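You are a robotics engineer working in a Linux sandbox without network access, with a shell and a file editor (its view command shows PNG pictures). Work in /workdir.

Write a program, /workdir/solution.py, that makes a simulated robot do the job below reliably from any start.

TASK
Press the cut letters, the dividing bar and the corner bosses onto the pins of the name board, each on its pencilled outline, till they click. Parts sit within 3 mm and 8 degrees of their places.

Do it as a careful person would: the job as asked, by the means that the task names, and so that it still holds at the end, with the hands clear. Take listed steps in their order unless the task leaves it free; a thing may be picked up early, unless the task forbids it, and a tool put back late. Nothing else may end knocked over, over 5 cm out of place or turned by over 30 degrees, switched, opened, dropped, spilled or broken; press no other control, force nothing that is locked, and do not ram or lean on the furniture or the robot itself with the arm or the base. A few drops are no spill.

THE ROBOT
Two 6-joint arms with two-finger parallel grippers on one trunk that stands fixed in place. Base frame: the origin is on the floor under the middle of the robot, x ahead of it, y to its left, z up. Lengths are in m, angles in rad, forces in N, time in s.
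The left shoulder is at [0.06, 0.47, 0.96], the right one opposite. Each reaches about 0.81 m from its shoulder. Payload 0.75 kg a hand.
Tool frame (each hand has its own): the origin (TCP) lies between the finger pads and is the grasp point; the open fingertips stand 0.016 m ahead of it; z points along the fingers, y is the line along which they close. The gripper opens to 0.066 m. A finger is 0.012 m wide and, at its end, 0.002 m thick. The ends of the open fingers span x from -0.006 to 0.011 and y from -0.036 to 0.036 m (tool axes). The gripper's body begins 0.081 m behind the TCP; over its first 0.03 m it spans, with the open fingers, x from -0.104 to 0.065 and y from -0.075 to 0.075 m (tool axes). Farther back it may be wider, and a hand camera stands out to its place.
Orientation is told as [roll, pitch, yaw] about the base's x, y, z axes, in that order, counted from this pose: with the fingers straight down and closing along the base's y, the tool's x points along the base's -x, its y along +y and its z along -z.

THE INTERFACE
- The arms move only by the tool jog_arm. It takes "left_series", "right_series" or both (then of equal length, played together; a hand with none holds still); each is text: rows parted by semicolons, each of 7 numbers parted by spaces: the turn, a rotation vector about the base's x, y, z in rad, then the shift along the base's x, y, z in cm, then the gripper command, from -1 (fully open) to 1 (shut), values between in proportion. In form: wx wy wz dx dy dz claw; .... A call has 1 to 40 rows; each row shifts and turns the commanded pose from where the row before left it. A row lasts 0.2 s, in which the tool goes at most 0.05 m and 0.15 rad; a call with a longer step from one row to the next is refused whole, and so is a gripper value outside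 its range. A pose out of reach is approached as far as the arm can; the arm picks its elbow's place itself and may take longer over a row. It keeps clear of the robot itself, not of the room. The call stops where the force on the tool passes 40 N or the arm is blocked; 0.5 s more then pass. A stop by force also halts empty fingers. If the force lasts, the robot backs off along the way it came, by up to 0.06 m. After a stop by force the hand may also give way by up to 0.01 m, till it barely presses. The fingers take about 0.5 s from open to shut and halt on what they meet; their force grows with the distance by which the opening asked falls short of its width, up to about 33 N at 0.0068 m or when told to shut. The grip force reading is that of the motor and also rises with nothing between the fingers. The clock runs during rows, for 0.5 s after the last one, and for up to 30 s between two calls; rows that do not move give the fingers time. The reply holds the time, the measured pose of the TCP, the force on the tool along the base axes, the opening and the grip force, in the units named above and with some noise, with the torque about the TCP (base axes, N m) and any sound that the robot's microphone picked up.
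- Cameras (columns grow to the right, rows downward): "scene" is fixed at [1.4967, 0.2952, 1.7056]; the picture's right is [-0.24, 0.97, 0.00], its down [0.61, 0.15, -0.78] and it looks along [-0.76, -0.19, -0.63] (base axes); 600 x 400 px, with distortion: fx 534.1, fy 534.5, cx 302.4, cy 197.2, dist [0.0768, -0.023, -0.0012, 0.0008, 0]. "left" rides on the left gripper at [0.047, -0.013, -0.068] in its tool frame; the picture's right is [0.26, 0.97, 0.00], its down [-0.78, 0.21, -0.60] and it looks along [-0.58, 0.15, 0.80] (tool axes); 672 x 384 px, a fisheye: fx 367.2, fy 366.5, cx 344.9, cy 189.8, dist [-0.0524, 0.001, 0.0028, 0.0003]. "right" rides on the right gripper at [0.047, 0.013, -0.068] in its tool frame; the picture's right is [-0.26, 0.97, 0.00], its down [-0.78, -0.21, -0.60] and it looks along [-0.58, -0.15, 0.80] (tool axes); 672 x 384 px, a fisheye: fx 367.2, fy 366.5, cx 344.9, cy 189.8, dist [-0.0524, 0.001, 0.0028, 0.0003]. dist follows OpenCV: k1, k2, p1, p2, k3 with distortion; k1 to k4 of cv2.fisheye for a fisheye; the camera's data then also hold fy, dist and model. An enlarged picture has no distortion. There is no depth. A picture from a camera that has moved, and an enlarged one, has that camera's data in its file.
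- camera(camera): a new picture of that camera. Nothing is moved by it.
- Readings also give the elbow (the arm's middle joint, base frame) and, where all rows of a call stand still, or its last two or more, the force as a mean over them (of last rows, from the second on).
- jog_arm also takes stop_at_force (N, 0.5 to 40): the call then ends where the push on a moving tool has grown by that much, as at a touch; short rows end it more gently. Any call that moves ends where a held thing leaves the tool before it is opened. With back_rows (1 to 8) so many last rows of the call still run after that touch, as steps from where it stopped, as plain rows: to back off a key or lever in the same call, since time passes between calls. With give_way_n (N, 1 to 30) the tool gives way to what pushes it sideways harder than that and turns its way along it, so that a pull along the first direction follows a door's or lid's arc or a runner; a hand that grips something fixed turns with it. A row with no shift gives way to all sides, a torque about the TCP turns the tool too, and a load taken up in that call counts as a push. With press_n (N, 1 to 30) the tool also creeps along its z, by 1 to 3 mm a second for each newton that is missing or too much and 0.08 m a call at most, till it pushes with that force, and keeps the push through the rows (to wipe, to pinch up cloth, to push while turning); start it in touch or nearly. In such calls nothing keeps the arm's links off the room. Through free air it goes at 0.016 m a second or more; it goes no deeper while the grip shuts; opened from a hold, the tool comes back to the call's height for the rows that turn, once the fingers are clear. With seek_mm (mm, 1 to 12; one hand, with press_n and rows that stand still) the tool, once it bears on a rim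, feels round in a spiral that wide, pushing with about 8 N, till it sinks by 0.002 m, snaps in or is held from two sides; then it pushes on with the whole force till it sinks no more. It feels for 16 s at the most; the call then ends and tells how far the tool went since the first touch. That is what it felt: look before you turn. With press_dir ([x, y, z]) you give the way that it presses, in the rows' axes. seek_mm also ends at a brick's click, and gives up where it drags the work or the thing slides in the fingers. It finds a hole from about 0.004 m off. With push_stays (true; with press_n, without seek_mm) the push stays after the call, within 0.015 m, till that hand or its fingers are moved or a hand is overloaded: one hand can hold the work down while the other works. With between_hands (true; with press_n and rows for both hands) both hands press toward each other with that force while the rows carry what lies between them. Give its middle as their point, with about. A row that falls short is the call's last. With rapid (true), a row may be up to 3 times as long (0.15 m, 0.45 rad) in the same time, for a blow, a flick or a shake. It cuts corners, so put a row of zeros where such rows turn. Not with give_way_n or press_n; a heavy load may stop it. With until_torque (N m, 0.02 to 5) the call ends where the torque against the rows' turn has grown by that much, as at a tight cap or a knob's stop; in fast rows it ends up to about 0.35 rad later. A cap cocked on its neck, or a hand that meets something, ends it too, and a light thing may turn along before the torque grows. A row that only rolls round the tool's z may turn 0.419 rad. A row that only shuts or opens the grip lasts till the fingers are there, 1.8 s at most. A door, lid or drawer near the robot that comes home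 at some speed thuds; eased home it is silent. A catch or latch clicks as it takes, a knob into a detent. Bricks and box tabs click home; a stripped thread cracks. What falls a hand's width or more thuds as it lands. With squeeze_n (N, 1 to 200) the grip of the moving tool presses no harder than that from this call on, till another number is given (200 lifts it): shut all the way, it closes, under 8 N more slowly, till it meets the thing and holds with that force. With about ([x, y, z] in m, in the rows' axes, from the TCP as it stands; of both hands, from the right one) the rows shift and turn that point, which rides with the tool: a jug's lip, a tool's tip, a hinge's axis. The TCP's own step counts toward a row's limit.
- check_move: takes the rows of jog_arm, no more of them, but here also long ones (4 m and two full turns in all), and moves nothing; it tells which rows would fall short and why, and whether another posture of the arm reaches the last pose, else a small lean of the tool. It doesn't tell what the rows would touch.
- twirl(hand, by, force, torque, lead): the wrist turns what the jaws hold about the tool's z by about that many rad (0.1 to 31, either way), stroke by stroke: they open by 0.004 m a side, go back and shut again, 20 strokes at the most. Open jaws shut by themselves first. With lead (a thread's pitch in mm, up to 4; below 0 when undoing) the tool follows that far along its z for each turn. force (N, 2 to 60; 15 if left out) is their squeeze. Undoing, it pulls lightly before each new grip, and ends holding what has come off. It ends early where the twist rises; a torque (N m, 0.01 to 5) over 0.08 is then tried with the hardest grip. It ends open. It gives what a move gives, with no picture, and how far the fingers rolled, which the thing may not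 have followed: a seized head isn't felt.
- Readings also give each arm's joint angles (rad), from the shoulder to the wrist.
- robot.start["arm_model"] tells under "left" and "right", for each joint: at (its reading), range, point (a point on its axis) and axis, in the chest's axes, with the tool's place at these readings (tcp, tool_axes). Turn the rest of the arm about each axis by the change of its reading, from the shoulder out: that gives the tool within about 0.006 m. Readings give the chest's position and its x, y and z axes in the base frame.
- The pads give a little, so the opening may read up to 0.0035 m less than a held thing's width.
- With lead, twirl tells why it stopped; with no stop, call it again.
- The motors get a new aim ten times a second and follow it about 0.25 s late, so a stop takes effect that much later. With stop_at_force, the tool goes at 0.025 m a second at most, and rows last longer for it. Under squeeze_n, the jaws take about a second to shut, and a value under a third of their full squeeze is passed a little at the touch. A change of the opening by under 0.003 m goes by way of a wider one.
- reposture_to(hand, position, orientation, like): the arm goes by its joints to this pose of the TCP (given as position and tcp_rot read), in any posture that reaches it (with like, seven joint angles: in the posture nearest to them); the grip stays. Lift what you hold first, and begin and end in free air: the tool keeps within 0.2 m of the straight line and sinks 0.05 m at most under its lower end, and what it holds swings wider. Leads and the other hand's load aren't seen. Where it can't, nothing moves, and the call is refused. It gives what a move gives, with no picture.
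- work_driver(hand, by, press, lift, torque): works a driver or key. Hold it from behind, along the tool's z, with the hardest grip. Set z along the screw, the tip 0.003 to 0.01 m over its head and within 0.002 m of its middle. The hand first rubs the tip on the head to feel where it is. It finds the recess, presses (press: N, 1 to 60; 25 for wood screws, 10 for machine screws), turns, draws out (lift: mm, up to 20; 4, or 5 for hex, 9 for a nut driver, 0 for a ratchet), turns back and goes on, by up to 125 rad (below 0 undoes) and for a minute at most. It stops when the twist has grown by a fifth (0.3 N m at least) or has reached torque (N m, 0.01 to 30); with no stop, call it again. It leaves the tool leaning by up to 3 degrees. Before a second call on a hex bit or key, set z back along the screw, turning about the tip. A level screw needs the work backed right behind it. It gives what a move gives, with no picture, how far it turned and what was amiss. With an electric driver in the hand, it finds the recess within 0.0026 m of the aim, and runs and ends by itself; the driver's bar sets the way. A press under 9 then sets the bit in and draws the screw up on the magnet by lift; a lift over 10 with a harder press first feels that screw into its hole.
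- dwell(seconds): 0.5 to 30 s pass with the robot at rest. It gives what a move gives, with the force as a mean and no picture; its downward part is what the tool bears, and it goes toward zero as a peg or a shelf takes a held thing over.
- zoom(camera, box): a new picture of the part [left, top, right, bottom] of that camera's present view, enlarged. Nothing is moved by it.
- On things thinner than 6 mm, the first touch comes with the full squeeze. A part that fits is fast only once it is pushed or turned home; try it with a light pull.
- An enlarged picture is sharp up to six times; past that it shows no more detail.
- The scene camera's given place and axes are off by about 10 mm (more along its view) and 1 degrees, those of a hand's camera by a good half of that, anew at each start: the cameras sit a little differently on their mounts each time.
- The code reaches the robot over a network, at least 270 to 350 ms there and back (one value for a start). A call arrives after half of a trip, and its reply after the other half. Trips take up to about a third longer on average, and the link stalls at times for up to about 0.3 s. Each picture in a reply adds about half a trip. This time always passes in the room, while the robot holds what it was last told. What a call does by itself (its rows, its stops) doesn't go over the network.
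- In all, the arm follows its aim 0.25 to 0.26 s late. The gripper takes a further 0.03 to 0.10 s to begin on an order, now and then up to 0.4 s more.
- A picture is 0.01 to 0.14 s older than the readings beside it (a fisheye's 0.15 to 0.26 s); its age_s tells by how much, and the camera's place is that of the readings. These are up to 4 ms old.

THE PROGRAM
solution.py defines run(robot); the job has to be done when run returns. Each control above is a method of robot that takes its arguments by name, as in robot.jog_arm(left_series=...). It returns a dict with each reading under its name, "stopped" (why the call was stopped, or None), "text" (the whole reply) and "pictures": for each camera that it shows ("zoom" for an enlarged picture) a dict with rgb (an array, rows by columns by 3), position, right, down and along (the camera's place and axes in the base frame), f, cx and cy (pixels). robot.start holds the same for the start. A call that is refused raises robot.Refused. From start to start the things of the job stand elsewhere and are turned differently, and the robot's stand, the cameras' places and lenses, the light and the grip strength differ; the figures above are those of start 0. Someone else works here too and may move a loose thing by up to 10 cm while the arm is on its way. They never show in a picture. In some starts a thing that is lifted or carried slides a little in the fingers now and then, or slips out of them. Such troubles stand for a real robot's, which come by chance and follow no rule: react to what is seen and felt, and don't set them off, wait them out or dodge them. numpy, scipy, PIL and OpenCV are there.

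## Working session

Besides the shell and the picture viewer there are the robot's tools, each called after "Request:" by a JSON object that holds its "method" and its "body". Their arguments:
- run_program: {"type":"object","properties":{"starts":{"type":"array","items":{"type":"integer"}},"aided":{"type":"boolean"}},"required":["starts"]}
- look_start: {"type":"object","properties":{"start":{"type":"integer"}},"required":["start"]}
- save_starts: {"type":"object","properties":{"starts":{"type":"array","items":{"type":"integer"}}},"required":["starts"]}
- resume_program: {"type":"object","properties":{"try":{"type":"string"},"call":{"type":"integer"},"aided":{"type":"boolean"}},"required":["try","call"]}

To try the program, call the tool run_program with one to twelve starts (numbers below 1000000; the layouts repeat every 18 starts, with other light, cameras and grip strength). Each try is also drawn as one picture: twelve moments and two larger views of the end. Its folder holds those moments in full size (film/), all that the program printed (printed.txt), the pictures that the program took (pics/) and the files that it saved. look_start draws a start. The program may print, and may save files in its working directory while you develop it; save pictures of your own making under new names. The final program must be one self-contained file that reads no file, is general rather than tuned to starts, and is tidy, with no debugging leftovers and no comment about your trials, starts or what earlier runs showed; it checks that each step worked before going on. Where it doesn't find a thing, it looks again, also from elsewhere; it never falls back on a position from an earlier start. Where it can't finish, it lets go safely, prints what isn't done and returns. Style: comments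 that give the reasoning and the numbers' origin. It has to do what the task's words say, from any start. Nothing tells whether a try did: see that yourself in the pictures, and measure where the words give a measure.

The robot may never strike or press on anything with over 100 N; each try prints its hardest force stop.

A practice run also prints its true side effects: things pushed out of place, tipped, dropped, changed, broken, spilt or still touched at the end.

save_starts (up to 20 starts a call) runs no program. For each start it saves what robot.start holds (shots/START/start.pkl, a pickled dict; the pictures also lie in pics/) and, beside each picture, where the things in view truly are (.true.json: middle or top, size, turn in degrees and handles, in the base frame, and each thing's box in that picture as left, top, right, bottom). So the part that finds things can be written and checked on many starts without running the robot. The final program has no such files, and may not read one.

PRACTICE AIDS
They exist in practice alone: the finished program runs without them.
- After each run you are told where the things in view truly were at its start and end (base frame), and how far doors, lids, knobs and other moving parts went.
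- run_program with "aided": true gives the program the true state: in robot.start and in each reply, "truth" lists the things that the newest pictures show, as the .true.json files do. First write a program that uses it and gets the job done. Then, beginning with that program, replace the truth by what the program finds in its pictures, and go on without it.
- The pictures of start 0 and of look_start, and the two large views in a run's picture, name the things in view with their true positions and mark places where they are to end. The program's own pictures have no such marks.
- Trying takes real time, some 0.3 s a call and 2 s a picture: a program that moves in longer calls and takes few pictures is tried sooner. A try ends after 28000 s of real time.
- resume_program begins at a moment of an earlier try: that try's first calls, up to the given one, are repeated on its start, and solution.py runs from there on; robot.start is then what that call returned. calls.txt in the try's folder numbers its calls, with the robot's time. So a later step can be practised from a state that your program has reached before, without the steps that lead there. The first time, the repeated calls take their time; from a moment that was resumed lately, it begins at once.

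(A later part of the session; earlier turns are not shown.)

```bash
cd /workdir && cat src/90_job.py src/70_planning.py
```

```text
# ---------------------------------------------------------------------------------------------
# The job.
# ---------------------------------------------------------------------------------------------

class Job:
    MOST_TROUBLES = 6       # with one shape, before it is given up

    def __init__(self, robot):
        self.robot, self.survey = robot, Survey()
        self.bench = Bench(self.survey, [Arm(robot, name) for name in SENSE])
        self.hands = {arm: Hand(arm, self.bench) for arm in self.bench.arms}
        self.scene_camera = camera_pose(robot.start['pictures']['scene'])
        self.slid = np.zeros(3)
        self.troubles = dict.fromkeys(SHAPES.values(), 0)

    def use(self, arm):
        """The hand of this arm, with the other one out of the way."""
        for other, hand in self.hands.items():
            if other is not arm:
                hand.park()
        return self.hands[arm]

    def missing(self):
        """The shapes of parts that are neither seated nor known to lie anywhere."""
        shapes = [shape for index, (shape, _) in enumerate(PLACES) if index not in self.bench.seated]
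        for part in self.bench.loose:
            shapes.remove(part.shape)
        return shapes

    # ---- Finding the board and the parts

    def scene(self, whole_bench):
        """A sharp scene picture with the arms out of the way, and the board's pose in that camera."""
        for hand in self.hands.values():
            hand.park()
        for _ in range(3):
            plain = self.robot.camera(camera='scene')['pictures']['scene']
            guesses = board_guesses(straighten(plain, plain['f'], *field_of(plain))[0], self.scene_camera)[:2]
            if whole_bench:
                guesses.insert(0, self.survey.board())
                spots = grid_points(20 * MM, self.survey.table()).reshape(-1, 3)
                reach = np.min([np.linalg.norm(spots - shoulder, axis=1) for shoulder in SHOULDER.values()], 0)
                spots = spots[(reach < 0.81) & (spots[:, 0] > 0.22)]
            elif guesses:
                spots = np.vstack([carry(guess, BOARD_EDGES[::20, :3] * 1.1) for guess in guesses])
            else:
                continue
            picture = sharp_scene(self.robot, plain, spots)
            seen = find_board(picture, self.scene_camera, guesses, list(self.bench.seated.values()))
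            if seen is not None:
                return picture, seen
        raise Trouble('the scene camera shows no board')

    def prepare(self):
        """Find the board, and bring both arms and the scene camera into agreement about it."""
        for arm in self.hands:
            arm.take_up_again()     # the first command isn't quite the pose that is read
            arm.travel(Arm.PARKED, arm.told[2, 3] - 30 * MM)
        for _ in range(3):
            _, before = self.scene(False)
            board = self.scene_camera @ before
            self.survey.state[Survey.BOARD] = *board[:3, 3], yaw_of(board)
            self.survey.loosen_board(15 * MM, 1.5 * DEG, 12 * MM)
            try:
                for arm in self.hands:
                    self.use(arm).calibrate()
                picture, seen = self.scene(True)
                if np.linalg.norm(change_between(before, seen)[3:5]) < 3 * MM:
                    self.scene_camera = self.survey.board() @ inverse(seen)
                    return self.take_stock(picture, seen)
            except Trouble as trouble:
                print(f'Looking for the board again: {trouble}.')
        raise Trouble('the board could not be measured')

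    def take_stock(self, picture, seen):
        """Find all parts that aren't seated, and what else stands about."""
        bench, board = self.bench, self.scene_camera @ seen
        if np.linalg.norm((board - self.survey.board())[:2, 3]) > 5 * MM or abs(
                wrap(yaw_of(board) - yaw_of(self.survey.board()))) > 1.5 * DEG:
            self.survey.move_board(board, 4 * MM, DEG)
        board = self.survey.board()
        bench.loose = []
        bench.loose = find_parts(picture, self.scene_camera, board, self.missing(), bench.seated_parts())
        parts = bench.loose + bench.seated_parts()
        paint(bench.table_top, [hull_of(np.vstack([board_outline(board)] + [part.outlines()[0] for part in parts]))], 1)
        bench.clutter = map_clutter(picture, self.scene_camera, board, parts, bench.table_top)

    def look_around(self):
        """Look for missing parts with the hands' cameras, from high over the bench."""
        for arm, bearing, radius in itertools.product(self.hands, (0.0, 0.6, -0.4), (0.4, 0.58)):
            if not self.missing():
                return
            hand, heading = self.use(arm), SENSE[arm.name] * bearing
            spot = SHOULDER[arm.name][:2] + radius * np.array([np.cos(heading), np.sin(heading)])
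            arm.set_opening(FULL_OPENING)
            hand.travel(hand.joints_for(frame(leaning(heading + 0.6, 30 * DEG), (*spot, self.survey.table() + 0.17))))
            self.bench.loose += find_parts(hand.look(), self.survey.camera(arm), self.survey.board(),
                                           self.missing(), self.bench.loose + self.bench.seated_parts())

    # ---- One part

    def on_its_pins(self, shape, pose):
        """The place, and its pose on the board, whose pins a part at this pose is over; else None."""
        for place, turn in itertools.product(self.bench.free_places(shape), shape.turns):
            home = PLACES[place][1] @ level(0, 0, 0, turn)
            off = change_between(self.survey.board() @ home, pose)
            if np.linalg.norm(off[3:5]) < 2.5 * MM and abs(off[2]) < 3 * DEG and off[5] < ENGAGED + MM:
                return place, home
        return None

    def seat(self, hand, leg):
        """Thread the held part on and press it home, then see that it lies right."""
        shape, clicks = leg.part.shape, hand.arm.clicks
        again = self.on_its_pins(shape, leg.start)
        place, home = again or (leg.place, leg.goal)
        if not again:
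            hand.carry_to(self.survey.board() @ home, 24 * MM)
            for _ in range(2):
                if hand.thread_on(home):
                    break
                hand.rise(14 * MM)
            else:
                raise Trouble(f'the {shape.name} did not go onto its pins')
        if hand.arm.clicks == clicks:
            hand.press()
        clicked = hand.arm.clicks > clicks
        if clicked:
            self.bench.loose.remove(leg.part)
            self.bench.seated[place] = Part(shape, home)
            self.draw_nearer(hand)
        hand.release()
        if clicked:
            del self.bench.seated[place]
            self.bench.loose.append(leg.part)
        leg.part.pose, goal = hand.inspect(shape, home)
        beside, heights = misfit(shape, goal, leg.part.pose)
        # One that had clicked before stays silent, so after a second full press its height decides.
        if beside > 2 * MM or heights.mean() > (3 if clicked else 1.2) * MM or not (clicked or again):
            raise Trouble(f'the {shape.name} lies {beside / MM:.1f} mm beside its pins and '
                          f'{heights.mean() / MM:.1f} mm high, {"after" if clicked else "with no"} click')
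        self.bench.loose.remove(leg.part)
        self.bench.seated[place] = Part(shape, home)

    def draw_nearer(self, hand):
        """Where far places are barely in reach, slide the board by the part that has just clicked."""
        shift = None if hand.part.shape is BOSS else self.bench.best_slide(self.slid, hand.tool()[:3, 3])
        if shift is not None:
            start = hand.tool()
            hand.arm.glide(hand.joints_for(shifted(start, shift - MM * UP)), 3 * MM)
            shift = (hand.tool() - start)[:3, 3] * (1, 1, 0)
            self.slid += shift
            self.survey.move_board(shifted(self.survey.board(), shift), 3 * MM, 2 * DEG)

    def carry_out(self, leg):
        hand = self.use(leg.arm)
        hand.take(leg)
        if leg.place is not None or self.on_its_pins(leg.part.shape, leg.start):
            return self.seat(hand, leg)
        goal = self.survey.board() @ leg.goal
        hand.carry_to(goal, 24 * MM)
        if over_board(self.survey.board(), goal[:3, 3]):
            goal = hand.measure(leg.goal)
        else:
            hand.see_held(hand.look(leg.part.shape is BAR))
        hand.lay_down(goal)

    def make_safe(self, hand, spot):
        """After trouble: put back what is still held, open the fingers and rise."""
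        try:
            if hand.part and hand.arm.opening > 4 * MM:
                hand.carry_to(spot, 24 * MM)
                hand.lay_down(spot)
        except Trouble as trouble:
            print(f'Letting go where it is: {trouble}.')
        hand.release()

    # ---- All parts

    def finish_kind(self, kind):
        """Seat all parts of one kind. After any trouble, things are found anew and planned anew."""
        def pending(shape):
            return shape.kind == kind and self.troubles[shape] < self.MOST_TROUBLES

        for _ in range(80):
            if not any(pending(shape) and self.bench.free_places(shape) for shape in self.troubles):
                return
            parts = [part for part in self.bench.loose if pending(part.shape)]
            leg = self.bench.next_leg(parts) if parts else None
            if leg and leg.cost < NO_GOOD:
                try:
                    self.carry_out(leg)
                    continue
                except Trouble as trouble:
                    print(f'Trying again: {trouble}.')
                    self.troubles[leg.part.shape] += 1
                    self.make_safe(self.hands[leg.arm], leg.start)
            else:
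                print('Looking again: a part is missing or out of reach.')
                for shape in self.troubles:
                    self.troubles[shape] += 3 * (pending(shape) and bool(self.bench.free_places(shape)))
            self.take_stock(*self.scene(True))
            if any(map(pending, self.missing())):
                self.look_around()

    def report(self):
        left = [shape.name for index, (shape, _) in enumerate(PLACES) if index not in self.bench.seated]
        print(f'Not pressed on: {", ".join(left)}.' if left else 'All 13 parts are pressed on.')


def run(robot):
    job = Job(robot)
    try:
        job.prepare()
        for kind in (RED, BLUE, BRASS):     # letters, bar, bosses: the order that the task names
            job.finish_kind(kind)
    except (Trouble, robot.Refused) as trouble:
        print(f'Giving up: {trouble}.')
    for hand in job.hands.values():
        try:
            if hand.part:
                hand.release()
            hand.park()
        except (Trouble, robot.Refused) as trouble:
            print(f'The {hand.arm.name} arm is not parked: {trouble}.')
    job.report()
# ---------------------------------------------------------------------------------------------
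# Planning. A part is held the same way from where it lies to where it goes. Where no grip suits
# both ends, or one arm can't reach both, it is laid down on the way and taken up anew.
# ---------------------------------------------------------------------------------------------

# Costs are in points: 1 is a slight drawback, and a plan above NO_GOOD isn't tried.
RELAY_COST, NEAR_COST, HIT_COST, NO_GOOD = 5.0, 3.0, 40.0, 150.0
ROOM_TO_TAKE, ROOM_TO_LEAVE = 12 * MM, 5 * MM       # how much wider than a part the fingers open


def posture_cost(joints, fine):
    """Near a straight elbow or wrist, the joints' jitter grows to more than a pin hole forgives."""
    _, shoulder, elbow, roll, pitch, twist = np.moveaxis(joints, -1, 0)
    cost = ((np.maximum((1.15 if fine else 0.85) - elbow, 0) / 0.17) ** 2
            + (np.maximum((0.7 if fine else 0.5) - pitch, 0) / 0.15) ** 2
            + np.maximum(np.abs(twist) - 2.6, 0) * 2)
    within = ((elbow > 0.5) & (elbow < 2.9) & (pitch > 0.3) & (pitch < 2.05) & (np.abs(roll) < 2.2)
              & (np.abs(twist) < 2.87) & (shoulder > -1.6))
    return np.where(within, cost, np.inf)


class Leg:
    """One carry: the part is gripped at start @ grip and let go at board @ goal @ grip.

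    `place` is the index in PLACES where the goal is one, and None at a stop on the way.
    """

    def __init__(self, cost, arm, part, index, start, goal, place):
        self.cost, self.arm, self.part = cost, arm, part
        self.start, self.goal, self.place = start, goal, place
        self.grip, self.width = GRIPS[part.shape].poses[index], GRIPS[part.shape].widths[index]


class Bench:
    """What lies where, and how a part can be brought to its place."""

    def __init__(self, survey, arms):
        self.survey, self.arms = survey, arms
        self.loose, self.seated = [], {}        # parts in the room; parts by their index in PLACES
        self.clutter = np.zeros(MAP_SIZE, np.float32)
        self.table_top = np.zeros(MAP_SIZE, np.float32)     # 1 between things seen lying on it

    def free_places(self, shape):
        return [index for index, place in enumerate(PLACES) if place[0] is shape and index not in self.seated]

    def seated_parts(self):
        return [Part(part.shape, self.survey.board() @ part.pose) for part in self.seated.values()]

    def heights(self, without=None):
        """The height of all things over the table, but for one part."""
        raster, board = self.clutter.copy(), self.survey.board()
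        paint(raster, [board_outline(board)], BOARD_THICKNESS)
        for pin in carry(board, PINS):
            paint(raster, [pin[:2] + ellipse(PIN_RADIUS, PIN_RADIUS, 8)], BOARD_THICKNESS + PIN_HEIGHT)
        for part in self.seated_parts() + self.loose:
            if part is not without:
                top = carry(part.pose, part.shape.corners)[:, 2].max() - self.survey.table()
                paint(raster, part.outlines()[:1], top)
        return raster

    def supports(self):
        """The height of what a part may be laid on: the table, the board and seated letters."""
        raster = self.table_top - 1
        paint(raster, [board_outline(self.survey.board())], BOARD_THICKNESS)
        for part in self.seated_parts():
            if part.shape.kind == RED:
                paint(raster, part.outlines(), BOARD_THICKNESS + PART_HEIGHT)
        return -widened(-raster, 2 * MM)

    def grip_costs(self, arm, shape, pose, layers, room, fine=False):
        """The cost of each grip on a part at this pose, and the turn of the part that gives it.

        Both come for either sign of the wrist roll, since a carry can't change that sign.
        """
        grips = GRIPS[shape]
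        tools = (pose @ frame(about(2, np.array(shape.turns))))[:, None] @ grips.poses
        joints = self.survey.joints_for(arm, tools)
        costs = posture_cost(joints, fine)
        possible = np.isfinite(costs)
        if layers and possible.any():
            fingers = hand_points(np.broadcast_to(grips.widths, costs.shape)[possible] + room)
            points = np.concatenate([carry_all(tools[possible], fingers),
                                     carry_all(tools[possible], BODY_POINTS) - 8 * MM * UP], 1)
            for layer, cost in zip(layers, (HIT_COST, NEAR_COST)):
                sunk = (lookup(layer, points) + self.survey.table() - points[..., 2]).max(1)
                costs[possible] += cost * ramp(sunk, -MM, 3 * MM)
        costs = np.array([np.where(sign * joints[..., 5] > 0, costs, np.inf) for sign in (-1, 1)])
        return costs.min(1), costs.argmin(1)

    def relay_spots(self, shape, heights):
        """Poses at which the part would lie level, firmly and clear of other things, and their costs."""
        spots = grid_points(15 * MM, 0.0)
        reach = [np.linalg.norm((spots - shoulder)[..., :2], axis=-1) for shoulder in SHOULDER.values()]
        sparse = (np.indices(spots.shape[:2]) % 3 == 0).all(0)
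        spots = spots[(lookup(self.table_top, spots) > 0)
                      & ((np.max(reach, 0) < 0.71) | sparse & (np.min(reach, 0) < 0.6))]
        yaws = np.arange(0, 2 * np.pi / len(shape.turns), min(10 * MM / shape.radius, 20 * DEG))
        poses = frame(about(2, yaws), spots[:, None]).reshape(-1, 4, 4)
        underside = np.r_[shape.outline[::4, :3], shape.holes]
        points = carry_all(poses, underside)
        under, nearby = (lookup(widened(heights, room), points).max(1) for room in (4 * MM, 10 * MM))
        borne = np.abs(lookup(self.supports(), points) - under[:, None]) < 0.5 * MM
        # It lies firmly if, whichever way it might tip, it is borne well beyond its middle.
        outwards = (underside - underside.mean(0))[:, :2] @ ellipse(1, 1, 12).T
        firm = np.all([(borne & (beyond > 0.4 * beyond.max())).any(1) for beyond in outwards.T], 0)
        on_letters = under > BOARD_THICKNESS + MM       # where a letter is hard to make out
        costs = (under > 0) + (nearby > under + MM) + on_letters * (15 if shape.kind == RED else 2)
        return shifted(poses, np.outer(self.survey.table() + under, UP))[firm], costs[firm]

    def plan(self, part, with_relays):
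        """The first leg of the cheapest way to a place of this part, and how soon it should go.

        Where both arms reach is mostly on the board, so parts that change hands go while it is empty.
        """
        shape, flaws, heights = part.shape, GRIPS[part.shape].flaws, self.heights(part)
        layers = [widened(heights, MM), widened(heights, 4 * MM)]
        places, board = self.free_places(shape), self.survey.board()
        spots, spot_costs = self.relay_spots(shape, heights) if with_relays else ([], [])

        def tables(poses, room, fine=False):
            """Costs and turns, each by pose, arm, sign and grip."""
            both = np.array([[self.grip_costs(arm, shape, pose, layers, room, fine) for arm in self.arms]
                             for pose in poses], np.float32)
            return both[:, :, 0], both[:, :, 1]

        taking, taking_turns = tables([part.pose], ROOM_TO_TAKE)
        ending, turns = tables([board @ PLACES[place][1] for place in places], ROOM_TO_LEAVE, True)
        ending = onward = ending + flaws
        if len(spots):
            passing, passing_turns = tables(spots, ROOM_TO_TAKE)
            turns = np.concatenate([turns, passing_turns])
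            for _ in range(2):      # each round allows one more stop on the way
                rest = (passing + onward.min(0)).min((1, 2, 3)) + spot_costs + RELAY_COST
                onward = np.concatenate([ending, passing + rest[:, None, None, None] + flaws / 2])
        total = taking + onward
        goal, arm, sign, index = best = np.unravel_index(total.argmin(), total.shape)
        start, end = (level(0, 0, 0, shape.turns[int(turn)])
                      for turn in (taking_turns[0, arm, sign, index], turns[best]))
        place = places[goal] if goal < len(places) else None
        end = (inverse(board) @ spots[goal - len(places)] if place is None else PLACES[place][1]) @ end
        one_arm = (taking.min((0, 2, 3)) + ending.min((0, 2, 3))).min()
        changes_hands = one_arm > taking.min() + ending.min() + RELAY_COST
        rank = (not over_board(board, part.pose[:3, 3]), not changes_hands, ending.min() + min(total[best], 3))
        return Leg(total[best], self.arms[arm], part, index, part.pose @ start, end, place), rank

    def next_leg(self, parts):
        legs = []
        for leg, _ in sorted((self.plan(part, False) for part in parts), key=lambda plan: plan[1]):
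            legs.append(leg if leg.cost < RELAY_COST else self.plan(leg.part, True)[0])
            if legs[-1].cost < HIT_COST:
                break
        return min(legs, key=lambda leg: leg.cost)

    def reach_cost(self, board):
        """How awkward the postures at the places still to be filled are, with the board like this."""
        return sum(min(NO_GOOD / 4, *((self.grip_costs(arm, shape, board @ home, None, 0, True)[0]
                                       + GRIPS[shape].flaws).min() for arm in self.arms))
                   for index, (shape, home) in enumerate(PLACES) if index not in self.seated)

    def best_slide(self, slid, handle):
        """A shift of the board that brings its far places within easy reach, or None.

        With what it has been slid already, it stays within 36 mm of where it lay, and no more
        than 25 mm of that is towards the table's edge. The line of the pull at the handle must
        pass near the board's middle, or it would turn.
        """
        board, others = self.survey.board(), self.clutter.copy()
        for part in self.loose:
            paint(others, [hull_of(carry(part.pose, part.shape.corners))], 1)
        others, rim = widened(others, 8 * MM), trace([BOARD_CORNERS], 5 * MM)[:, :3]
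        best, least = None, self.reach_cost(board) - 2
        for x, y in ((-25, 0), (-25, 26), (-25, -26), (-15, 32), (-15, -32), (-25, 13), (-25, -13)):
            shift = np.array([x, y, 0]) * MM - slid
            blocked = any(lookup(others, carry(shifted(board, share * shift), rim)).any() for share in (0.5, 1))
            if least > 0 and not blocked and abs(np.cross(handle - board[:3, 3], unit(shift))[2]) < 60 * MM:
                cost = self.reach_cost(shifted(board, shift))
                if cost < least:
                    best, least = shift, cost
        return best
```

```bash
cd /workdir && cat src/10_frames.py src/60_grips.py src/50_survey.py src/33_map.py
```

```text
import itertools

import cv2
import numpy as np
from scipy import ndimage
from scipy.spatial.transform import Rotation

MM = 1e-3
DEG = np.pi / 180
UP = np.array([0.0, 0.0, 1.0])


# ---------------------------------------------------------------------------------------------
# Frames. A pose is a 4 x 4 matrix; a small change of one is [turn (3), shift (3)] in its own axes.
# ---------------------------------------------------------------------------------------------

def frame(rotation=np.eye(3), position=(0, 0, 0)):
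    rotation, position = np.asarray(rotation), np.asarray(position)
    pose = np.zeros(np.broadcast_shapes(rotation.shape[:-2], position.shape[:-1]) + (4, 4))
    pose[..., :3, :3], pose[..., :3, 3], pose[..., 3, 3] = rotation, position, 1
    return pose


def about(axis, angle):
    """Rotation about axis 0, 1 or 2; the angle may be an array."""
    i, j = (axis + 1) % 3, (axis + 2) % 3
    rotation = np.zeros(np.shape(angle) + (3, 3))
    rotation[..., axis, axis] = 1
    rotation[..., i, i] = rotation[..., j, j] = np.cos(angle)
    rotation[..., j, i], rotation[..., i, j] = np.sin(angle), -np.sin(angle)
    return rotation


def level(x, y, z=0.0, yaw=0.0):
    return frame(about(2, yaw), (x, y, z))


def shifted(pose, shift):
    """The pose moved along the axes of the frame that it is given in."""
    return frame(pose[..., :3, :3], pose[..., :3, 3] + shift)


def inverse(pose):
    back = np.swapaxes(pose[..., :3, :3], -1, -2)
    return frame(back, -(back @ pose[..., :3, 3:])[..., 0])


def carry(pose, points):
    return np.asarray(points) @ pose[:3, :3].T + pose[:3, 3]


def carry_all(poses, points):
    """The same points under each of many poses."""
    return points @ np.swapaxes(poses[..., :3, :3], -1, -2) + poses[..., None, :3, 3]


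def turn_of(rotation):
    return Rotation.from_matrix(rotation).as_rotvec()


def turned(vector):
    return Rotation.from_rotvec(vector).as_matrix()


def yaw_of(pose):
    return np.arctan2(pose[..., 1, 0], pose[..., 0, 0])


def tilt_of(pose):
    return np.arccos(np.clip(pose[2, 2], -1, 1))


def nudge(change):
    return frame(turned(change[:3]), change[3:])


def change_between(a, b):
    step = inverse(a) @ b
    return np.r_[turn_of(step[:3, :3]), step[:3, 3]]


def adjoint(pose):
    """Carries a small change of the child frame over into the parent's axes."""
    rotation = pose[:3, :3]
    return np.block([[rotation, np.zeros((3, 3))],
                     [np.cross(pose[:3, 3], rotation.T).T, rotation]])


def spread(turn, shift):
    """Covariance of a pose from its standard deviations (one number or three of each)."""
    return np.diag(np.r_[np.broadcast_to(turn, 3), np.broadcast_to(shift, 3)] ** 2.0)


def fuse(*estimates):
    """The weighted mean of several (pose, covariance)."""
    first = estimates[0][0]
    weights = [np.linalg.inv(cov) for _, cov in estimates]
    cov = np.linalg.inv(sum(weights))
    pull = sum(w @ change_between(first, pose) for w, (pose, _) in zip(weights, estimates))
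    return first @ nudge(cov @ pull), cov


def unit(vectors):
    return vectors / (np.linalg.norm(vectors, axis=-1, keepdims=True) + 1e-12)


def ramp(value, low, high):
    return np.clip((value - low) / (high - low), 0, 1)


def wrap(angle):
    return (angle + np.pi) % (2 * np.pi) - np.pi


# ---------------------------------------------------------------------------------------------
# Where a part can be pinched.
# ---------------------------------------------------------------------------------------------

PINCH = np.array([1.1, 0, 13.5]) * MM       # the middle of the fingertips, in the tool frame


def find_pinches(shape):
    """Rows of x, y, heading, width and flaw; the fingers close across the heading.

    A pinch is good where the two fingertips meet the walls squarely and opposite each other, so
    that closing doesn't turn the part, and near the middle, so that pressing doesn't tip it.
    """
    if shape is BAR:    # anywhere between its holes, though the far one gets harder to aim
        return np.array([(x * MM, 0, 0, 12 * MM, (x / 35) ** 2) for x in (-50, -25, 0, 25, 50)])
    points, tangents = shape.outline[:, :2], shape.outline[:, 3:5]
    middle, rows = shape.holes[:, :2].mean(0), []
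    for heading in np.arange(0, 360 / len(shape.turns), 5) * DEG:
        axes = about(2, heading)[:2, :2]
        along, across = (points @ axes).T
        best = None
        for offset in middle @ axes[:, 0] + np.arange(-16, 17) * MM:
            strip = np.flatnonzero(np.abs(along - offset) < 4 * MM)
            swept = (along > offset - 14 * MM) & (along < offset + 7 * MM)
            if len(strip) < 4:
                continue
            ends = strip[[across[strip].argmin(), across[strip].argmax()]]
            width = np.diff(across[ends])[0]
            skew = np.abs(tangents[ends] @ axes[:, 1]).max()
            # The finger above the tip stands back by 0.1 mm a mm; more of the part must not stick out.
            beyond = (np.abs(across - across[ends].mean()) - width / 2
                      - 0.1 * np.maximum(offset - along - 4 * MM, 0))[swept].max()
            flats = [along[strip][np.abs(across[strip] - across[end]) < 0.1 * MM] for end in ends]
            apart = max(flats[0].min() - flats[1].max(), flats[1].min() - flats[0].max(), 0)
            off_middle = abs(offset - middle @ axes[:, 0])
            flaw = (skew / 0.25) ** 2 + (apart / width / 0.12) ** 2 + (off_middle / (12 * MM)) ** 2 \
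                + (max(beyond, 0) / (0.5 * MM)) ** 2
            if 10 * MM < width < 54 * MM and flaw < 3 and (best is None or flaw < best[-1]):
                best = (*(axes @ (offset, across[ends].mean())), heading, width, flaw)
        if best:
            rows.append(best)
    return np.array(rows)


def grip_pose(pinch, lean):
    """The tool's pose in the part's frame. At 7.5 mm the fingertips stay 2 to 4 mm off the ground."""
    rotation = leaning(pinch[2], lean)
    return frame(rotation, np.r_[pinch[:2], 7.5 * MM] - rotation @ PINCH)


class Grips:
    """All the ways to hold a shape. The hand leans to reach farther; at 44 degrees its bracket
    would come down to the height of the fingers."""
    LEANS = np.array([10, 17, 24, 30, 35, 39]) * DEG

    def __init__(self, shape):
        rows = list(itertools.product(find_pinches(shape), self.LEANS))
        self.poses = np.array([grip_pose(*row) for row in rows])
        self.widths = np.array([pinch[3] for pinch, _ in rows])
        self.flaws = np.array([pinch[4] + abs(lean - 28 * DEG) / (30 * DEG) for pinch, lean in rows])


GRIPS = {shape: Grips(shape) for shape in SHAPES.values()}

# Points all over a finger's lower end, and along the underside of the hand's body.
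FINGER_POINTS = np.array([(1 - u) * ((1 - v) * ends[0] + v * ends[1]) + u * ((1 - v) * ends[2] + v * ends[3])
                          for length in np.array([0, 5, 10, 16, 24]) * MM
                          for ends in [FINGER_TIP + FINGER_TAPER * length]
                          for u in np.linspace(0, 1, 4) for v in (0, 1)])
BODY_POINTS = np.array([(x, y * half, z) for x, half, z in ((-104, 40, -102), (-70, 57, -92), (-35, 75, -81))
                        for y in np.linspace(-1, 1, 7)]) * MM


def hand_points(openings):
    """For each opening, points of the fingers in the tool frame."""
    one = FINGER_POINTS + np.multiply.outer(openings, (0, 0.5, 0))[..., None, :]
    return np.concatenate([one, one * (1, -1, 1)], -2)


# ---------------------------------------------------------------------------------------------
# Calibration. The joints read a few degrees wrong and the cameras sit a little off, but these
# errors stay the same for a whole start, so every view of the board refines them.
# ---------------------------------------------------------------------------------------------

# A finger's corners (mm) in the tool frame, y counted outwards from the pad; from its silhouette.
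FINGER_TIP = np.array([(x, y, 16) for x in (-3.9, 6.1) for y in (0.1, 1.7)]) * MM
FINGER_TAPER = (np.array([(x, y, -14) for x in (-14.4, 12.0) for y in (3.0, 15.1)]) * MM
                - FINGER_TIP) / (30 * MM)


def finger_corners(opening, side, length):
    corners = np.vstack([FINGER_TIP, FINGER_TIP + FINGER_TAPER * length])
    return (corners + (0, opening / 2, 0)) * (1, side, 1)


def finger_edges(opening, eye):
    edges = np.vstack([silhouette(finger_corners(opening, side, 30 * MM), eye, FINGER)
                       for side in (-1, 1)])
    return edges[edges[:, 2] > -12 * MM]


class Survey:
    """A Kalman filter over each arm's joint offsets, camera mount and base, and the board's place."""
    JOINTS = {'left': slice(0, 6), 'right': slice(18, 24)}
    MOUNTS = {'left': slice(6, 12), 'right': slice(24, 30)}
    BASES = {'left': slice(12, 18), 'right': slice(30, 36)}
    BOARD = slice(36, 40)       # x, y, z and yaw

    def __init__(self):
        # The hand lies 2 to 6 degrees and some millimetres from where it is read.
        joints = [0.025, 0.01, 0.01, 0.05, 0.04, 0.05]
        mount = [0.6 * DEG] * 3 + [4 * MM] * 3
        base = [0.005, 0.005, 0.001, 6 * MM, 6 * MM, 3 * MM]
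        self.state = np.zeros(40)
        self.cov = np.diag(np.array((joints + mount + base) * 2 + [0] * 4) ** 2)

    def board(self, state=None):
        return level(*(self.state if state is None else state)[self.BOARD])

    def table(self, state=None):
        return self.board(state)[2, 3] - BOARD_THICKNESS

    def loosen_board(self, shift, turn, height=0.0):
        """The board lies loose: allow for its having been moved by about this much."""
        self.cov[self.BOARD, self.BOARD] += np.diag([shift, shift, height, turn]) ** 2

    def move_board(self, pose, shift, turn):
        """The board has been slid to this pose, give or take the shift and turn."""
        self.state[self.BOARD] = *pose[:2, 3], self.board()[2, 3], yaw_of(pose)
        self.loosen_board(shift, turn)

    def mount(self, arm, state=None):
        return arm.mount @ nudge((self.state if state is None else state)[self.MOUNTS[arm.name]])

    def base(self, arm, state=None):
        shoulder = frame(position=SHOULDER[arm.name])
        change = (self.state if state is None else state)[self.BASES[arm.name]]
        return shoulder @ nudge(change) @ inverse(shoulder)

    def tool(self, arm, state=None, joints=None):
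        """Where the tool truly is when the joints read like this (or as they do now)."""
        offsets = (self.state if state is None else state)[self.JOINTS[arm.name]]
        return self.base(arm, state) @ forward(arm.name, (arm.joints if joints is None else joints) + offsets)

    def joints_for(self, arm, pose):
        return backward(arm.name, inverse(self.base(arm)) @ pose) - self.state[self.JOINTS[arm.name]]

    def camera(self, arm, state=None):
        return self.tool(arm, state) @ self.mount(arm, state)

    def slope(self, view):
        pose = view(self.state)
        return pose, np.column_stack([change_between(pose, view(self.state + step)) / 1e-5
                                      for step in np.eye(len(self.state)) * 1e-5])

    def expect(self, view, noise):
        """Pose and covariance of view(state), a thing's pose in a camera with this noise."""
        pose, slope = self.slope(view)
        into_thing = adjoint(inverse(pose))
        return pose, slope @ self.cov @ slope.T + into_thing @ noise @ into_thing.T

    def learn(self, view, prior, result):
        """Take in a fit that was made with the prior from expect, or with a wider one."""
        _, slope = self.slope(view)
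        gain = self.cov @ slope.T @ np.linalg.inv(prior)
        state = self.state
        for _ in range(3):
            state = self.state + gain @ (change_between(view(state), result.pose)
                                         + slope @ (state - self.state))
        self.state, self.cov = state, self.cov - gain @ (prior - result.cov) @ gain.T


# ---------------------------------------------------------------------------------------------
# Maps of the bench: rasters over all that the arms can reach, rows along x and columns along y.
# ---------------------------------------------------------------------------------------------

BENCH_LOW, BENCH_HIGH = np.array([0.15, -0.75]), np.array([0.9, 0.85])
MAP_SIZE = tuple(np.int32(np.round((BENCH_HIGH - BENCH_LOW) / MM)))     # one cell is a millimetre


def grid_points(cell, height):
    x, y = np.meshgrid(*(np.arange(a, b - cell / 2, cell) for a, b in zip(BENCH_LOW, BENCH_HIGH)),
                       indexing='ij')
    return np.dstack([x, y, np.full(x.shape, height)])


def lookup(raster, points):
    cell = np.int32((points[..., :2] - BENCH_LOW) / MM + 0.5)
    return raster[np.clip(cell[..., 0], 0, MAP_SIZE[0] - 1), np.clip(cell[..., 1], 0, MAP_SIZE[1] - 1)]


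def paint(raster, loops, value):
    cv2.fillPoly(raster, [np.int32((loop[:, :2] - BENCH_LOW)[:, ::-1] / MM * 16) for loop in loops],
                 float(value), shift=4)


def widened(raster, radius):
    return cv2.dilate(raster, cv2.getStructuringElement(cv2.MORPH_ELLIPSE, (2 * round(radius / MM) + 1,) * 2))


def board_outline(board):
    return carry(board, np.c_[BOARD_CORNERS, np.zeros(4)])


def hull_of(points):
    return points[cv2.convexHull(np.float32(points[:, :2]), returnPoints=False)[:, 0]]


def map_clutter(picture, camera, board, parts, table_top):
    """How high other things stand over the table at the most.

    What hasn't the colour of the known table top is some thing. It can't reach higher than where
    its column still falls inside that patch of the picture. Patches on the robot's side are floor.
    """
    table, cell = board[2, 3] - BOARD_THICKNESS, 4 * MM
    picture.cover(carry(inverse(camera), np.vstack([board_outline(board) - depth * UP
                                                    for depth in (-PIN_HEIGHT, BOARD_THICKNESS)])))
    for part in parts:
        picture.cover(carry(inverse(camera) @ part.pose, part.shape.corners))
    picture.blind = cv2.dilate(picture.blind, np.ones((9, 9), np.uint8))
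    rgb = cv2.GaussianBlur(picture.rgb, (0, 0), 1.5)
    points = grid_points(cell, table)

    def sample(values, height):
        pixels = picture.project(carry(inverse(camera), points + height * UP))
        return cv2.remap(np.float32(values), np.float32(pixels), None, cv2.INTER_NEAREST)

    known = (lookup(table_top, points) > 0) & (sample(picture.blind == 0, 0) > 0)
    foreign = np.zeros(picture.blind.shape, bool)
    for measure in (redness, brassiness):       # each varies by about 0.04 over the table
        foreign |= np.abs(measure(rgb) - np.median(sample(measure(rgb), 0)[known])) > 0.09
    foreign = cv2.morphologyEx(np.uint8(foreign & (picture.blind == 0)), cv2.MORPH_CLOSE,
                               np.ones((13, 13), np.uint8))
    standing = sample(foreign, 0) > 0
    labels, _ = ndimage.label(standing)
    near_side = points[..., 0] < points[known][:, 0].min()
    standing = ndimage.binary_opening(standing & ~np.isin(labels, labels[near_side]))
    heights = np.zeros(standing.shape, np.float32)
    for height in np.arange(1, 21) * 6 * MM:
        heights[standing] = height
        standing &= sample(foreign, height) > 0
    return cv2.resize(heights, MAP_SIZE[::-1], interpolation=cv2.INTER_NEAREST)
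```

```bash
cd /workdir && cat src/30_vision.py src/35_finding.py
```

```text
# ---------------------------------------------------------------------------------------------
# Seeing: the edges that a model should show are looked for in a picture, and its pose is fitted.
# ---------------------------------------------------------------------------------------------

class Picture:
    """An enlarged picture, which is a plain pinhole view."""

    def __init__(self, data):
        self.rgb = np.float32(data['rgb'])
        self.f, self.centre = data['f'], np.array([data['cx'], data['cy']])
        self.told = camera_pose(data)
        self.blind = np.zeros(self.rgb.shape[:2], np.uint8)

    def project(self, points):
        """Pixels of points given in the camera's frame."""
        return points[..., :2] / np.maximum(points[..., 2:], 1e-3) * self.f + self.centre

    def colours(self, pixels):
        """Colours at an (n, m, 2) array of pixels; NaN outside the picture."""
        return cv2.remap(self.rgb, np.float32(np.clip(pixels, -9, 9999)), None, cv2.INTER_LINEAR,
                         borderMode=cv2.BORDER_CONSTANT, borderValue=(np.nan,) * 3)

    def holds(self, pixels, border=3):
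        size = np.array(self.rgb.shape[1::-1])
        column, row = np.moveaxis(np.int32(np.clip(pixels, 0, size - 1)), -1, 0)
        return ((pixels >= border) & (pixels < size - border)).all(-1) & (self.blind[row, column] == 0)

    def cover(self, corners):
        """Leave out what lies behind the convex body with these corners (camera's frame)."""
        hull = cv2.convexHull(np.int32(np.clip(self.project(corners), -5000, 5000)))
        cv2.fillConvexPoly(self.blind, hull, 1)


def enlarge(robot, camera, middle, half):
    """The zoom tool's reply for a window of the undistorted view, in units of the focal length."""
    lens = robot.start['pictures'][camera]
    height, width = lens['rgb'].shape[:2]
    corners = np.array(middle) + np.outer((-1, 1), (half, half * (1 if camera != 'scene' else 2 / 3)))
    radius, k = np.linalg.norm(corners, axis=1, keepdims=True) + 1e-9, lens['dist']
    bent = np.arctan(radius) if lens['model'] == 'fisheye' else radius
    pixels = (corners / radius * bent * (1 + k[0] * bent ** 2 + k[1] * bent ** 4) * lens['f']
              + (lens['cx'], lens['cy']))
    box = np.clip(pixels, [(0, 0), (20, 20)], [(width - 20, height - 20), (width, height)])
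    return robot.zoom(camera=camera, box=[int(round(value)) for value in box.ravel()])


def camera_pose(data):
    u, _, v = np.linalg.svd(np.column_stack([data['right'], data['down'], data['along']]))
    return frame(u @ v, data['position'])


# Colour measures that don't depend on brightness. Typical values of redness: letter 0.5, letter
# in glare 0 to 0.3, table 0.04, board -0.05. Of brassiness: boss 0.6, table 0.2, board 0.06.
def redness(c):
    return (c[..., 0] - 2 * c[..., 1] + c[..., 2]) / (c.sum(-1) + 30)


def blueness(c):
    return (c[..., 2] - c[..., 0]) / (c.sum(-1) + 30)


def brassiness(c):
    return (c[..., 1] - c[..., 2]) / (c[..., 1] + c[..., 2] + 20)


def paleness(c):
    return c.min(-1) / (c.max(-1) + 15)


def plausibility(kind, inner, outer):
    """How well the colours on the two sides of an edge suit its kind (0 to 1)."""
    bright_in, bright_out = inner.mean(-1), outer.mean(-1)
    if kind == PENCIL:
        return (ramp(np.minimum(paleness(inner), paleness(outer)), 0.5, 0.65)
                * ramp(np.minimum(bright_in, bright_out), 65, 90))
    if kind == BOARD_RIM:
        return (ramp(paleness(inner), 0.5, 0.65) * ramp(bright_in - bright_out, 5, 25)
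                * ramp(paleness(inner) - paleness(outer), 0.02, 0.12))
    if kind == BRASS:
        return ramp(brassiness(inner) - brassiness(outer), 0.03, 0.15)
    if kind == BRASS_RIM:
        return ramp(brassiness(inner), 0.15, 0.3) * ramp(brassiness(inner) - brassiness(outer), 0, 0.1)
    if kind == FINGER:
        return ramp(bright_out - bright_in, 8, 30) * ramp(-inner.max(-1), -150, -110)
    glare = ramp(inner.min(-1), 130, 180) * ramp(inner[..., 2] - outer[..., 2], 10, 40)
    if kind == RED:
        return np.maximum(ramp(redness(inner) - redness(outer), 0.02, 0.1), 0.6 * glare)
    if kind == BLUE:
        return np.maximum(ramp(blueness(inner) - blueness(outer), 0.03, 0.12), 0.6 * glare)
    # CREASE: a top face meets its own wall or a hole, both darker and of the part's colour.
    return (ramp(bright_in - bright_out, 2, 10)
            * ramp(np.maximum(redness(outer), blueness(outer)), 0.08, 0.2))


def edge_candidates(picture, pixels, normals, kinds, step):
    """The four likeliest edges along each normal: their offsets (pixels) and weights."""
    ticks = np.arange(-30, 31)
    colours = picture.colours(pixels[:, None] + (normals * step[:, None])[:, None] * ticks[:, None])
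    inside = ndimage.minimum_filter1d(np.isfinite(colours[..., 0]), 11, axis=1)
    colours = np.nan_to_num(colours)
    light = ndimage.gaussian_filter1d(colours.mean(-1), 4, axis=1) + 25
    slope = ndimage.gaussian_filter1d(colours, 1.8, axis=1, order=1) * 4.5
    grey = slope.mean(-1, keepdims=True)
    # Shadows change brightness only, so a change of hue counts for more.
    strength = np.sqrt(0.5 * grey[..., 0] ** 2 + ((slope - grey) ** 2).sum(-1)) / light
    line, brass = kinds == PENCIL, kinds == BRASS
    strength[line] = ndimage.gaussian_filter1d(colours[line].mean(-1), 2, axis=1,
                                               order=2) * 40 / light[line]
    strength[brass] = ndimage.gaussian_filter1d(-brassiness(colours[brass]), 1.8, axis=1,
                                                order=1) * 7
    before, after = np.roll(strength, 1, 1), np.roll(strength, -1, 1)
    weight = ((strength > before) & (strength >= after) & inside) * ramp(strength, 0.05, 0.25)
    weight[:, :5] = weight[:, -5:] = 0
    for kind in np.unique(kinds):
        rows, gap = kinds == kind, 5 if kind == PENCIL else 4
        weight[rows] *= plausibility(kind, np.roll(colours[rows], gap, 1),
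                                     np.roll(colours[rows], -gap, 1))
    offset = ticks + (after - before) / (2 * np.maximum(2 * strength - before - after, 1e-6))
    best = np.argsort(-weight, axis=1)[:, :4]
    return (np.take_along_axis(offset, best, 1) * step[:, None],
            np.take_along_axis(weight, best, 1))


class Fit:
    """A model's pose in a camera's frame, its covariance, and the edges (mm) that bear it out."""

    def __init__(self, pose, cov, found, expected):
        self.pose, self.cov, self.found = pose, cov, found
        self.share = found / max(expected, 1)


def fit(picture, model, guess, prior, windows=(2, 1, 0.5, 0.25), start=None, stride=1):
    """Fit the pose of a model, near a guess whose covariance is `prior`.

    model(pose) gives the edges in view as rows of point, tangent and kind. Each edge point is
    drawn to the picture's edges within a window (mm) that narrows from pass to pass, so clutter
    first averages out and is then left out.
    """
    pose = guess if start is None else start
    stiffness = np.linalg.inv(prior)
    information, found, expected = stiffness, 0.0, 0
    for window in windows:
        edges = model(pose)[::stride]
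        if window > 0.6:
            edges = edges[edges[:, 6] != CREASE]
        if window < 0.6:    # brass mirrors its surroundings at the rim: its colour ends 0.5 mm inside
            edges = np.c_[edges[:, :6], np.where(edges[:, 6] == BRASS, BRASS_RIM, edges[:, 6])]
        seen = carry(pose, edges[:, :3])
        keep = picture.holds(picture.project(seen)) & (seen[:, 2] > 0.02)
        edges, seen = edges[keep], seen[keep]
        if len(edges) < 6:
            return Fit(pose, prior, 0.0, 0)
        pixels, scale = picture.project(seen), picture.f / seen[:, 2]
        along = unit(picture.project(carry(pose, edges[:, :3] + 1e-4 * edges[:, 3:6])) - pixels)
        normals = np.c_[-along[:, 1], along[:, 0]]
        push = np.c_[normals, -(normals * seen[:, :2]).sum(1) / seen[:, 2]] * scale[:, None]
        push = push @ pose[:3, :3]
        jacobian = np.c_[np.cross(edges[:, :3], push), push]
        sigma = np.maximum(window * MM * scale, 0.7)
        step = np.maximum(np.maximum(sigma / 9, 0.5), 0.11 * MM * scale * (edges[:, 6] == PENCIL))
        offsets, weights = edge_candidates(picture, pixels, normals, edges[:, 6], step)
        away, change = change_between(guess, pose), np.zeros(6)
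        for _ in range(5):
            near = weights * np.exp(
                -0.5 * ((offsets - (jacobian @ change)[:, None]) / sigma[:, None]) ** 2)
            mass = near.sum(1) + 1e-9
            # Neighbouring points err alike, so each counts as if it were a whole window off.
            trust = mass / (mass + 0.2) / sigma ** 2 * stride
            information = jacobian.T @ (jacobian * trust[:, None]) + stiffness
            change = np.linalg.solve(information, jacobian.T @ (
                trust * (near * offsets).sum(1) / mass) - stiffness @ away)
        pose = pose @ nudge(change)
        found, expected = np.minimum(mass, 1).sum() * stride, len(edges) * stride
    return Fit(pose, np.linalg.inv(information), found, expected)


def search(picture, model, guess, prior, radius, pitch, turns=(0.0,), windows=(1.5, 1, 0.5, 0.25), start=None):
    """Like fit, but tried from a grid of shifts (and turns) in the model's own plane."""
    ticks = np.arange(-round(radius / pitch), round(radius / pitch) + 1) * pitch
    middle = guess if start is None else start
    starts = [middle @ level(x, y, 0, turn) for x in ticks for y in ticks for turn in turns
              if np.hypot(x, y) <= radius + pitch / 2]
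    edges = model(guess)
    stride = max(1, len(edges) // 150)
    rough = [fit(picture, lambda _: edges, guess, prior, (pitch / MM / 2, 1.2), pose, stride)
             for pose in starts]
    rough.sort(key=lambda result: -result.found)
    fine = [fit(picture, model, guess, prior, windows, result.pose) for result in rough[:4]]
    return max(fine, key=lambda result: result.found)


# ---------------------------------------------------------------------------------------------
# Finding things whose place isn't known yet.
# ---------------------------------------------------------------------------------------------

TILE = np.array([0.165, 0.11])      # half a window of the scene camera, in focal lengths
TILE_F = 1750                       # the focal length (pixels) that such a window comes with


def straighten(data, f, low, high):
    """The window low..high (in focal lengths) of a scene picture, as a pinhole view."""
    lens = np.array([[data['f'], 0, data['cx']], [0, data.get('fy', data['f']), data['cy']], [0, 0, 1]])
    view = np.array([[f, 0, -low[0] * f], [0, f, -low[1] * f], [0, 0, 1]])
    columns, rows = cv2.initUndistortRectifyMap(lens, np.array(data.get('dist', [0.0] * 5)), None, view,
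                                                tuple(np.int32((high - low) * f)), cv2.CV_32FC1)
    height, width = data['rgb'].shape[:2]
    margin = np.minimum(np.minimum(columns, width - 1 - columns), np.minimum(rows, height - 1 - rows))
    rgb = cv2.remap(data['rgb'], columns, rows, cv2.INTER_LINEAR)
    picture = Picture({**data, 'rgb': rgb, 'f': f, 'cx': view[0, 2], 'cy': view[1, 2]})
    picture.blind = np.uint8(margin < 1)
    return picture, margin


def field_of(data):
    centre = np.array([data['cx'], data['cy']])
    return -centre / data['f'], (data['rgb'].shape[1::-1] - centre) / data['f']


def stitch(plain, tiles, low, high):
    """One sharp picture from enlarged ones; each is exposed anew, so it is matched to the plain one."""
    picture, _ = straighten(plain, TILE_F, low, high)
    total, weights = 0.01 * picture.rgb, np.full(picture.blind.shape + (1,), 0.01, np.float32)
    for tile in tiles:
        part, margin = straighten(tile, TILE_F, low, high)
        fair = (margin > 1) & (picture.blind == 0) & (np.maximum(part.rgb, picture.rgb).max(-1) < 235)
        if fair.sum() > 100:
            weight = np.float32(ramp(margin, 1, 25))[..., None]
            total += weight * part.rgb * (picture.rgb[fair].mean(0) / part.rgb[fair].mean(0))
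            weights += weight
    picture.rgb = total / weights
    return picture


def sharp_scene(robot, plain, spots):
    """A sharp picture of that part of the scene camera's view which shows these points."""
    rays = carry(inverse(camera_pose(plain)), spots)
    rays = np.clip(rays[:, :2] / rays[:, 2:], *field_of(plain))
    low, high = rays.min(0), rays.max(0)
    middles = []
    for start, end, half in zip(low, high, TILE):
        count = int(np.ceil((end - start) / (1.85 * half) + 1e-6))
        middles.append(np.interp(np.arange(count) + 0.5, (0, count), (start, end)))
    tiles = [enlarge(robot, 'scene', middle, TILE[0])['pictures']['zoom']
             for middle in itertools.product(*middles)
             if (np.abs(rays - middle) < 0.93 * TILE).all(1).any()]
    return stitch(plain, tiles, low - 0.01, high + 0.01)


def onto_plane(picture, camera, pixels, height):
    rays = np.c_[(pixels - picture.centre) / picture.f, np.ones(len(pixels))] @ camera[:3, :3].T
    return camera[:3, 3] + rays * (height - camera[2, 3]) / np.minimum(rays[:, 2:], -1e-3)


def board_guesses(picture, camera):
    """Poses of pale oblongs with the board's proportions, the likeliest first.

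    Thrown onto any level plane, the board keeps its proportions; its length then gives its height.
    """
    rgb, guesses = cv2.GaussianBlur(picture.rgb, (0, 0), 0.8), []
    for pale, bright in itertools.product((0.55, 0.65, 0.75), (100, 140)):
        mask = cv2.morphologyEx(np.uint8((paleness(rgb) > pale) & (rgb.mean(-1) > bright)),
                                cv2.MORPH_OPEN, np.ones((3, 3), np.uint8))
        for contour in cv2.findContours(mask, cv2.RETR_EXTERNAL, cv2.CHAIN_APPROX_SIMPLE)[0]:
            if cv2.contourArea(contour) < (0.08 * picture.f) ** 2:
                continue
            hull = onto_plane(picture, camera, cv2.convexHull(contour)[:, 0], camera[2, 3] - 1)
            middle, (a, b), angle = cv2.minAreaRect(np.float32(hull[:, :2]))
            length, width = max(a, b), min(a, b)
            flaw = (1 - cv2.contourArea(np.float32(hull[:, :2])) / (a * b)
                    + abs(width / length - BOARD_HALF[1] / BOARD_HALF[0]))
            centre = camera[:3, 3] + np.r_[middle - camera[:2, 3], -1] * 2 * BOARD_HALF[0] / length
            reach = min(np.linalg.norm(centre - shoulder) for shoulder in SHOULDER.values())
            if flaw < 0.2 and reach < 0.9 and centre[0] > 0.2:
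                guesses.append((flaw, level(*centre, (angle + 90 * (b > a)) * DEG)))
    return [pose for _, pose in sorted(guesses, key=lambda guess: guess[0])]


def find_board(picture, camera, guesses, seated=()):
    """The board's pose in the camera's frame, or None. The pencil lines tell its two ends apart."""
    fits = [fit(picture, board_model(seated), inverse(camera) @ guess @ level(0, 0, 0, turn),
                spread([1.5 * DEG, 1.5 * DEG, 2 * DEG], 30 * MM), (8, 4, 2, 1, 0.5))
            for guess in guesses for turn in (0, np.pi)]
    best = max(fits, key=lambda result: result.found, default=None)
    return best.pose if best and best.share > 0.55 else None


class TopView:
    """A picture thrown onto a level plane of the bench; rows run along x and columns along y."""
    CELL = 1.5 * MM

    def __init__(self, picture, camera, height):
        self.points = grid_points(self.CELL, height)
        seen = carry(inverse(camera), self.points)
        pixels = picture.project(seen)
        self.valid = picture.holds(pixels) & (seen[..., 2] > 0.02)
        self.rgb = np.nan_to_num(picture.colours(pixels))

    def blur(self, values, size):
        return cv2.GaussianBlur(np.float32(values), (0, 0), size / self.CELL)

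    def features(self, kind):
        """Where parts of this colour may lie, the direction of the edges there, and the colour.

        Glare can turn a top face white, so whiter patches count too where they are as thin as a part.
        """
        hue = redness(self.rgb) if kind == RED else blueness(self.rgb) + 0.1
        white = ndimage.grey_closing(self.rgb.min(-1), 3)
        glare = ramp(white / (ndimage.grey_opening(white, int(20 * MM / self.CELL)) + 10), 1.1, 1.6)
        coloured = np.maximum(ramp(hue, 0.12, 0.25), 0.8 * glare * (white > 70)) * self.valid
        solid = ndimage.binary_opening(coloured > 0.5)
        near = ndimage.binary_dilation(solid, iterations=int(14 * MM / self.CELL))
        along_x, along_y = (ndimage.gaussian_filter(self.rgb, (0.7, 0.7, 0), order=order)
                            for order in ((1, 0, 0), (0, 1, 0)))
        energy = (along_x ** 2 + along_y ** 2).sum(-1) + (0.05 * self.rgb.mean(-1) + 3) ** 2
        edge = near * ndimage.binary_erosion(self.valid, iterations=2) / energy
        patches = [box for box in ndimage.find_objects(ndimage.label(near)[0])
                   if solid[box].sum() * self.CELL ** 2 > (8 * MM) ** 2]
        return patches, self.blur(np.dstack([(along_x ** 2 - along_y ** 2).sum(-1) * edge,
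                                             2 * (along_x * along_y).sum(-1) * edge,
                                             coloured - 0.5 * self.valid]), MM)

    def peaks(self, scores, turns, count):
        """Rows of x, y, yaw and score at the highest local maxima."""
        top = (scores == ndimage.maximum_filter(scores, int(14 * MM / self.CELL))) & (scores > 0)
        rows = np.c_[self.points[top][:, :2], turns[top], scores[top]]
        return rows[np.argsort(-rows[:, 3])[:count]]


def stencil(shape, turn):
    """Weights for the three features of a top view, for a part turned like this."""
    reach = int(shape.radius / TopView.CELL) + 2
    weights = np.zeros((2 * reach + 1, 2 * reach + 1, 3), np.float32)
    outline = moved(of_kind(shape.outline, shape.kind), level(0, 0, 0, turn))
    doubled = 2 * np.arctan2(outline[:, 4], outline[:, 3])
    row, column = np.int32(np.round(outline[:, :2] / TopView.CELL) + reach).T
    np.add.at(weights, (row, column), -np.c_[np.cos(doubled), np.sin(doubled), 0 * doubled] / len(row))
    grid = (np.moveaxis(np.indices(weights.shape[:2]), 0, -1) - reach) * TopView.CELL
    inside = shape.distance(grid @ about(2, turn)[:2, :2]) < 0
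    weights[..., 2] = 0.5 * inside / inside.sum()
    return weights


def outline_guesses(view, patches, features, shape, count):
    """Likely places of a flat part; a clear match scores about 1."""
    turns = np.arange(0, 2 * np.pi / len(shape.turns), 3.5 * MM / shape.radius)
    stencils = [stencil(shape, turn) for turn in turns]
    reach = len(stencils[0]) // 2
    features = np.pad(features, ((reach, reach), (reach, reach), (0, 0)))
    best, best_turn = np.zeros(view.valid.shape), np.zeros(view.valid.shape)
    for rows, columns in patches:
        patch = features[rows.start:rows.stop + 2 * reach, columns.start:columns.stop + 2 * reach]
        scores = np.array([cv2.matchTemplate(patch, one, cv2.TM_CCORR) for one in stencils])
        best[rows, columns], best_turn[rows, columns] = scores.max(0), turns[scores.argmax(0)]
    return view.peaks(best, best_turn, count)


def boss_guesses(view, count):
    """Spots of a boss's size that are brassier than all around them; a clear one scores about 1."""
    brass = np.where(view.valid, brassiness(view.rgb) - 0.5 * np.maximum(redness(view.rgb), 0), 0)
    middle, fine = view.blur(brass, 4 * MM), view.blur(brass, 2.5 * MM)
    around = np.sort([np.roll(fine, np.int32(shift / view.CELL), (0, 1))
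                      for shift in ellipse(22 * MM, 22 * MM, 12)], axis=0)
    return view.peaks(3 * (middle - around[-3]) * view.valid, 0 * middle, count)


def overlap(part, other):
    """Whether two parts would stand in each other."""
    points = carry(inverse(other.pose) @ part.pose, part.shape.outline[:, :3])
    return (np.linalg.norm(part.pose[:2, 3] - other.pose[:2, 3]) < 15 * MM
            or (other.shape.distance(points) < -MM).mean() > 0.05)


def find_parts(picture, camera, board, wanted, known):
    """Parts of the wanted shapes, besides the known ones. The best matches get their places first."""
    for part in known:
        picture.cover(carry(inverse(camera) @ part.pose, part.shape.corners))
    table, eye = board[2, 3] - BOARD_THICKNESS, camera[:3, 3]
    tops = TopView(picture, camera, table + PART_HEIGHT)
    features = {kind: tops.features(kind) for kind in {shape.kind for shape in wanted} - {BRASS}}
    candidates = []
    for shape in dict.fromkeys(wanted):
        count = wanted.count(shape) + 5
        if shape is BOSS:
            guesses = boss_guesses(TopView(picture, camera, table + 4 * MM), count)
        else:
            guesses = outline_guesses(tops, *features[shape.kind], shape, count)
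        for x, y, yaw, score in guesses:
            # One that lies on the board is higher up the line of sight; a letter may rest on pins.
            foot = np.array([x, y, table])
            raised = foot + (eye - foot) * (BOARD_THICKNESS + 3 * MM * (shape is not BOSS)) / (eye[2] - table)
            on_board = over_board(board, raised)
            result = fit(picture, shape.model, inverse(camera) @ level(*(raised if on_board else foot), yaw),
                         lying_spread(shape, on_board, 20 * DEG),
                         (5, 3, 2, 1, 0.6, 0.6) if shape is BOSS else (2, 1, 0.6, 0.6))
            candidates.append((score + result.share, Part(shape, camera @ result.pose)))
    found, wanted = [], list(wanted)
    for score, part in sorted(candidates, key=lambda candidate: -candidate[0]):
        if score > 1.1 and part.shape in wanted and not any(overlap(part, other)
                                                            for other in found + known):
            found.append(part)
            wanted.remove(part.shape)
    return found


def lying_spread(shape, on_board, turn):
    """How far a part may lie from a guess. A boss looks the same however it is turned."""
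    if shape is BOSS:
        return spread(0.1 * DEG, [8 * MM, 8 * MM, 0.5 * MM])
    tilt, height = (6 * DEG, 5 * MM) if on_board else (1.5 * DEG, MM)
    return spread([tilt, tilt, turn], [8 * MM, 8 * MM, height])
```

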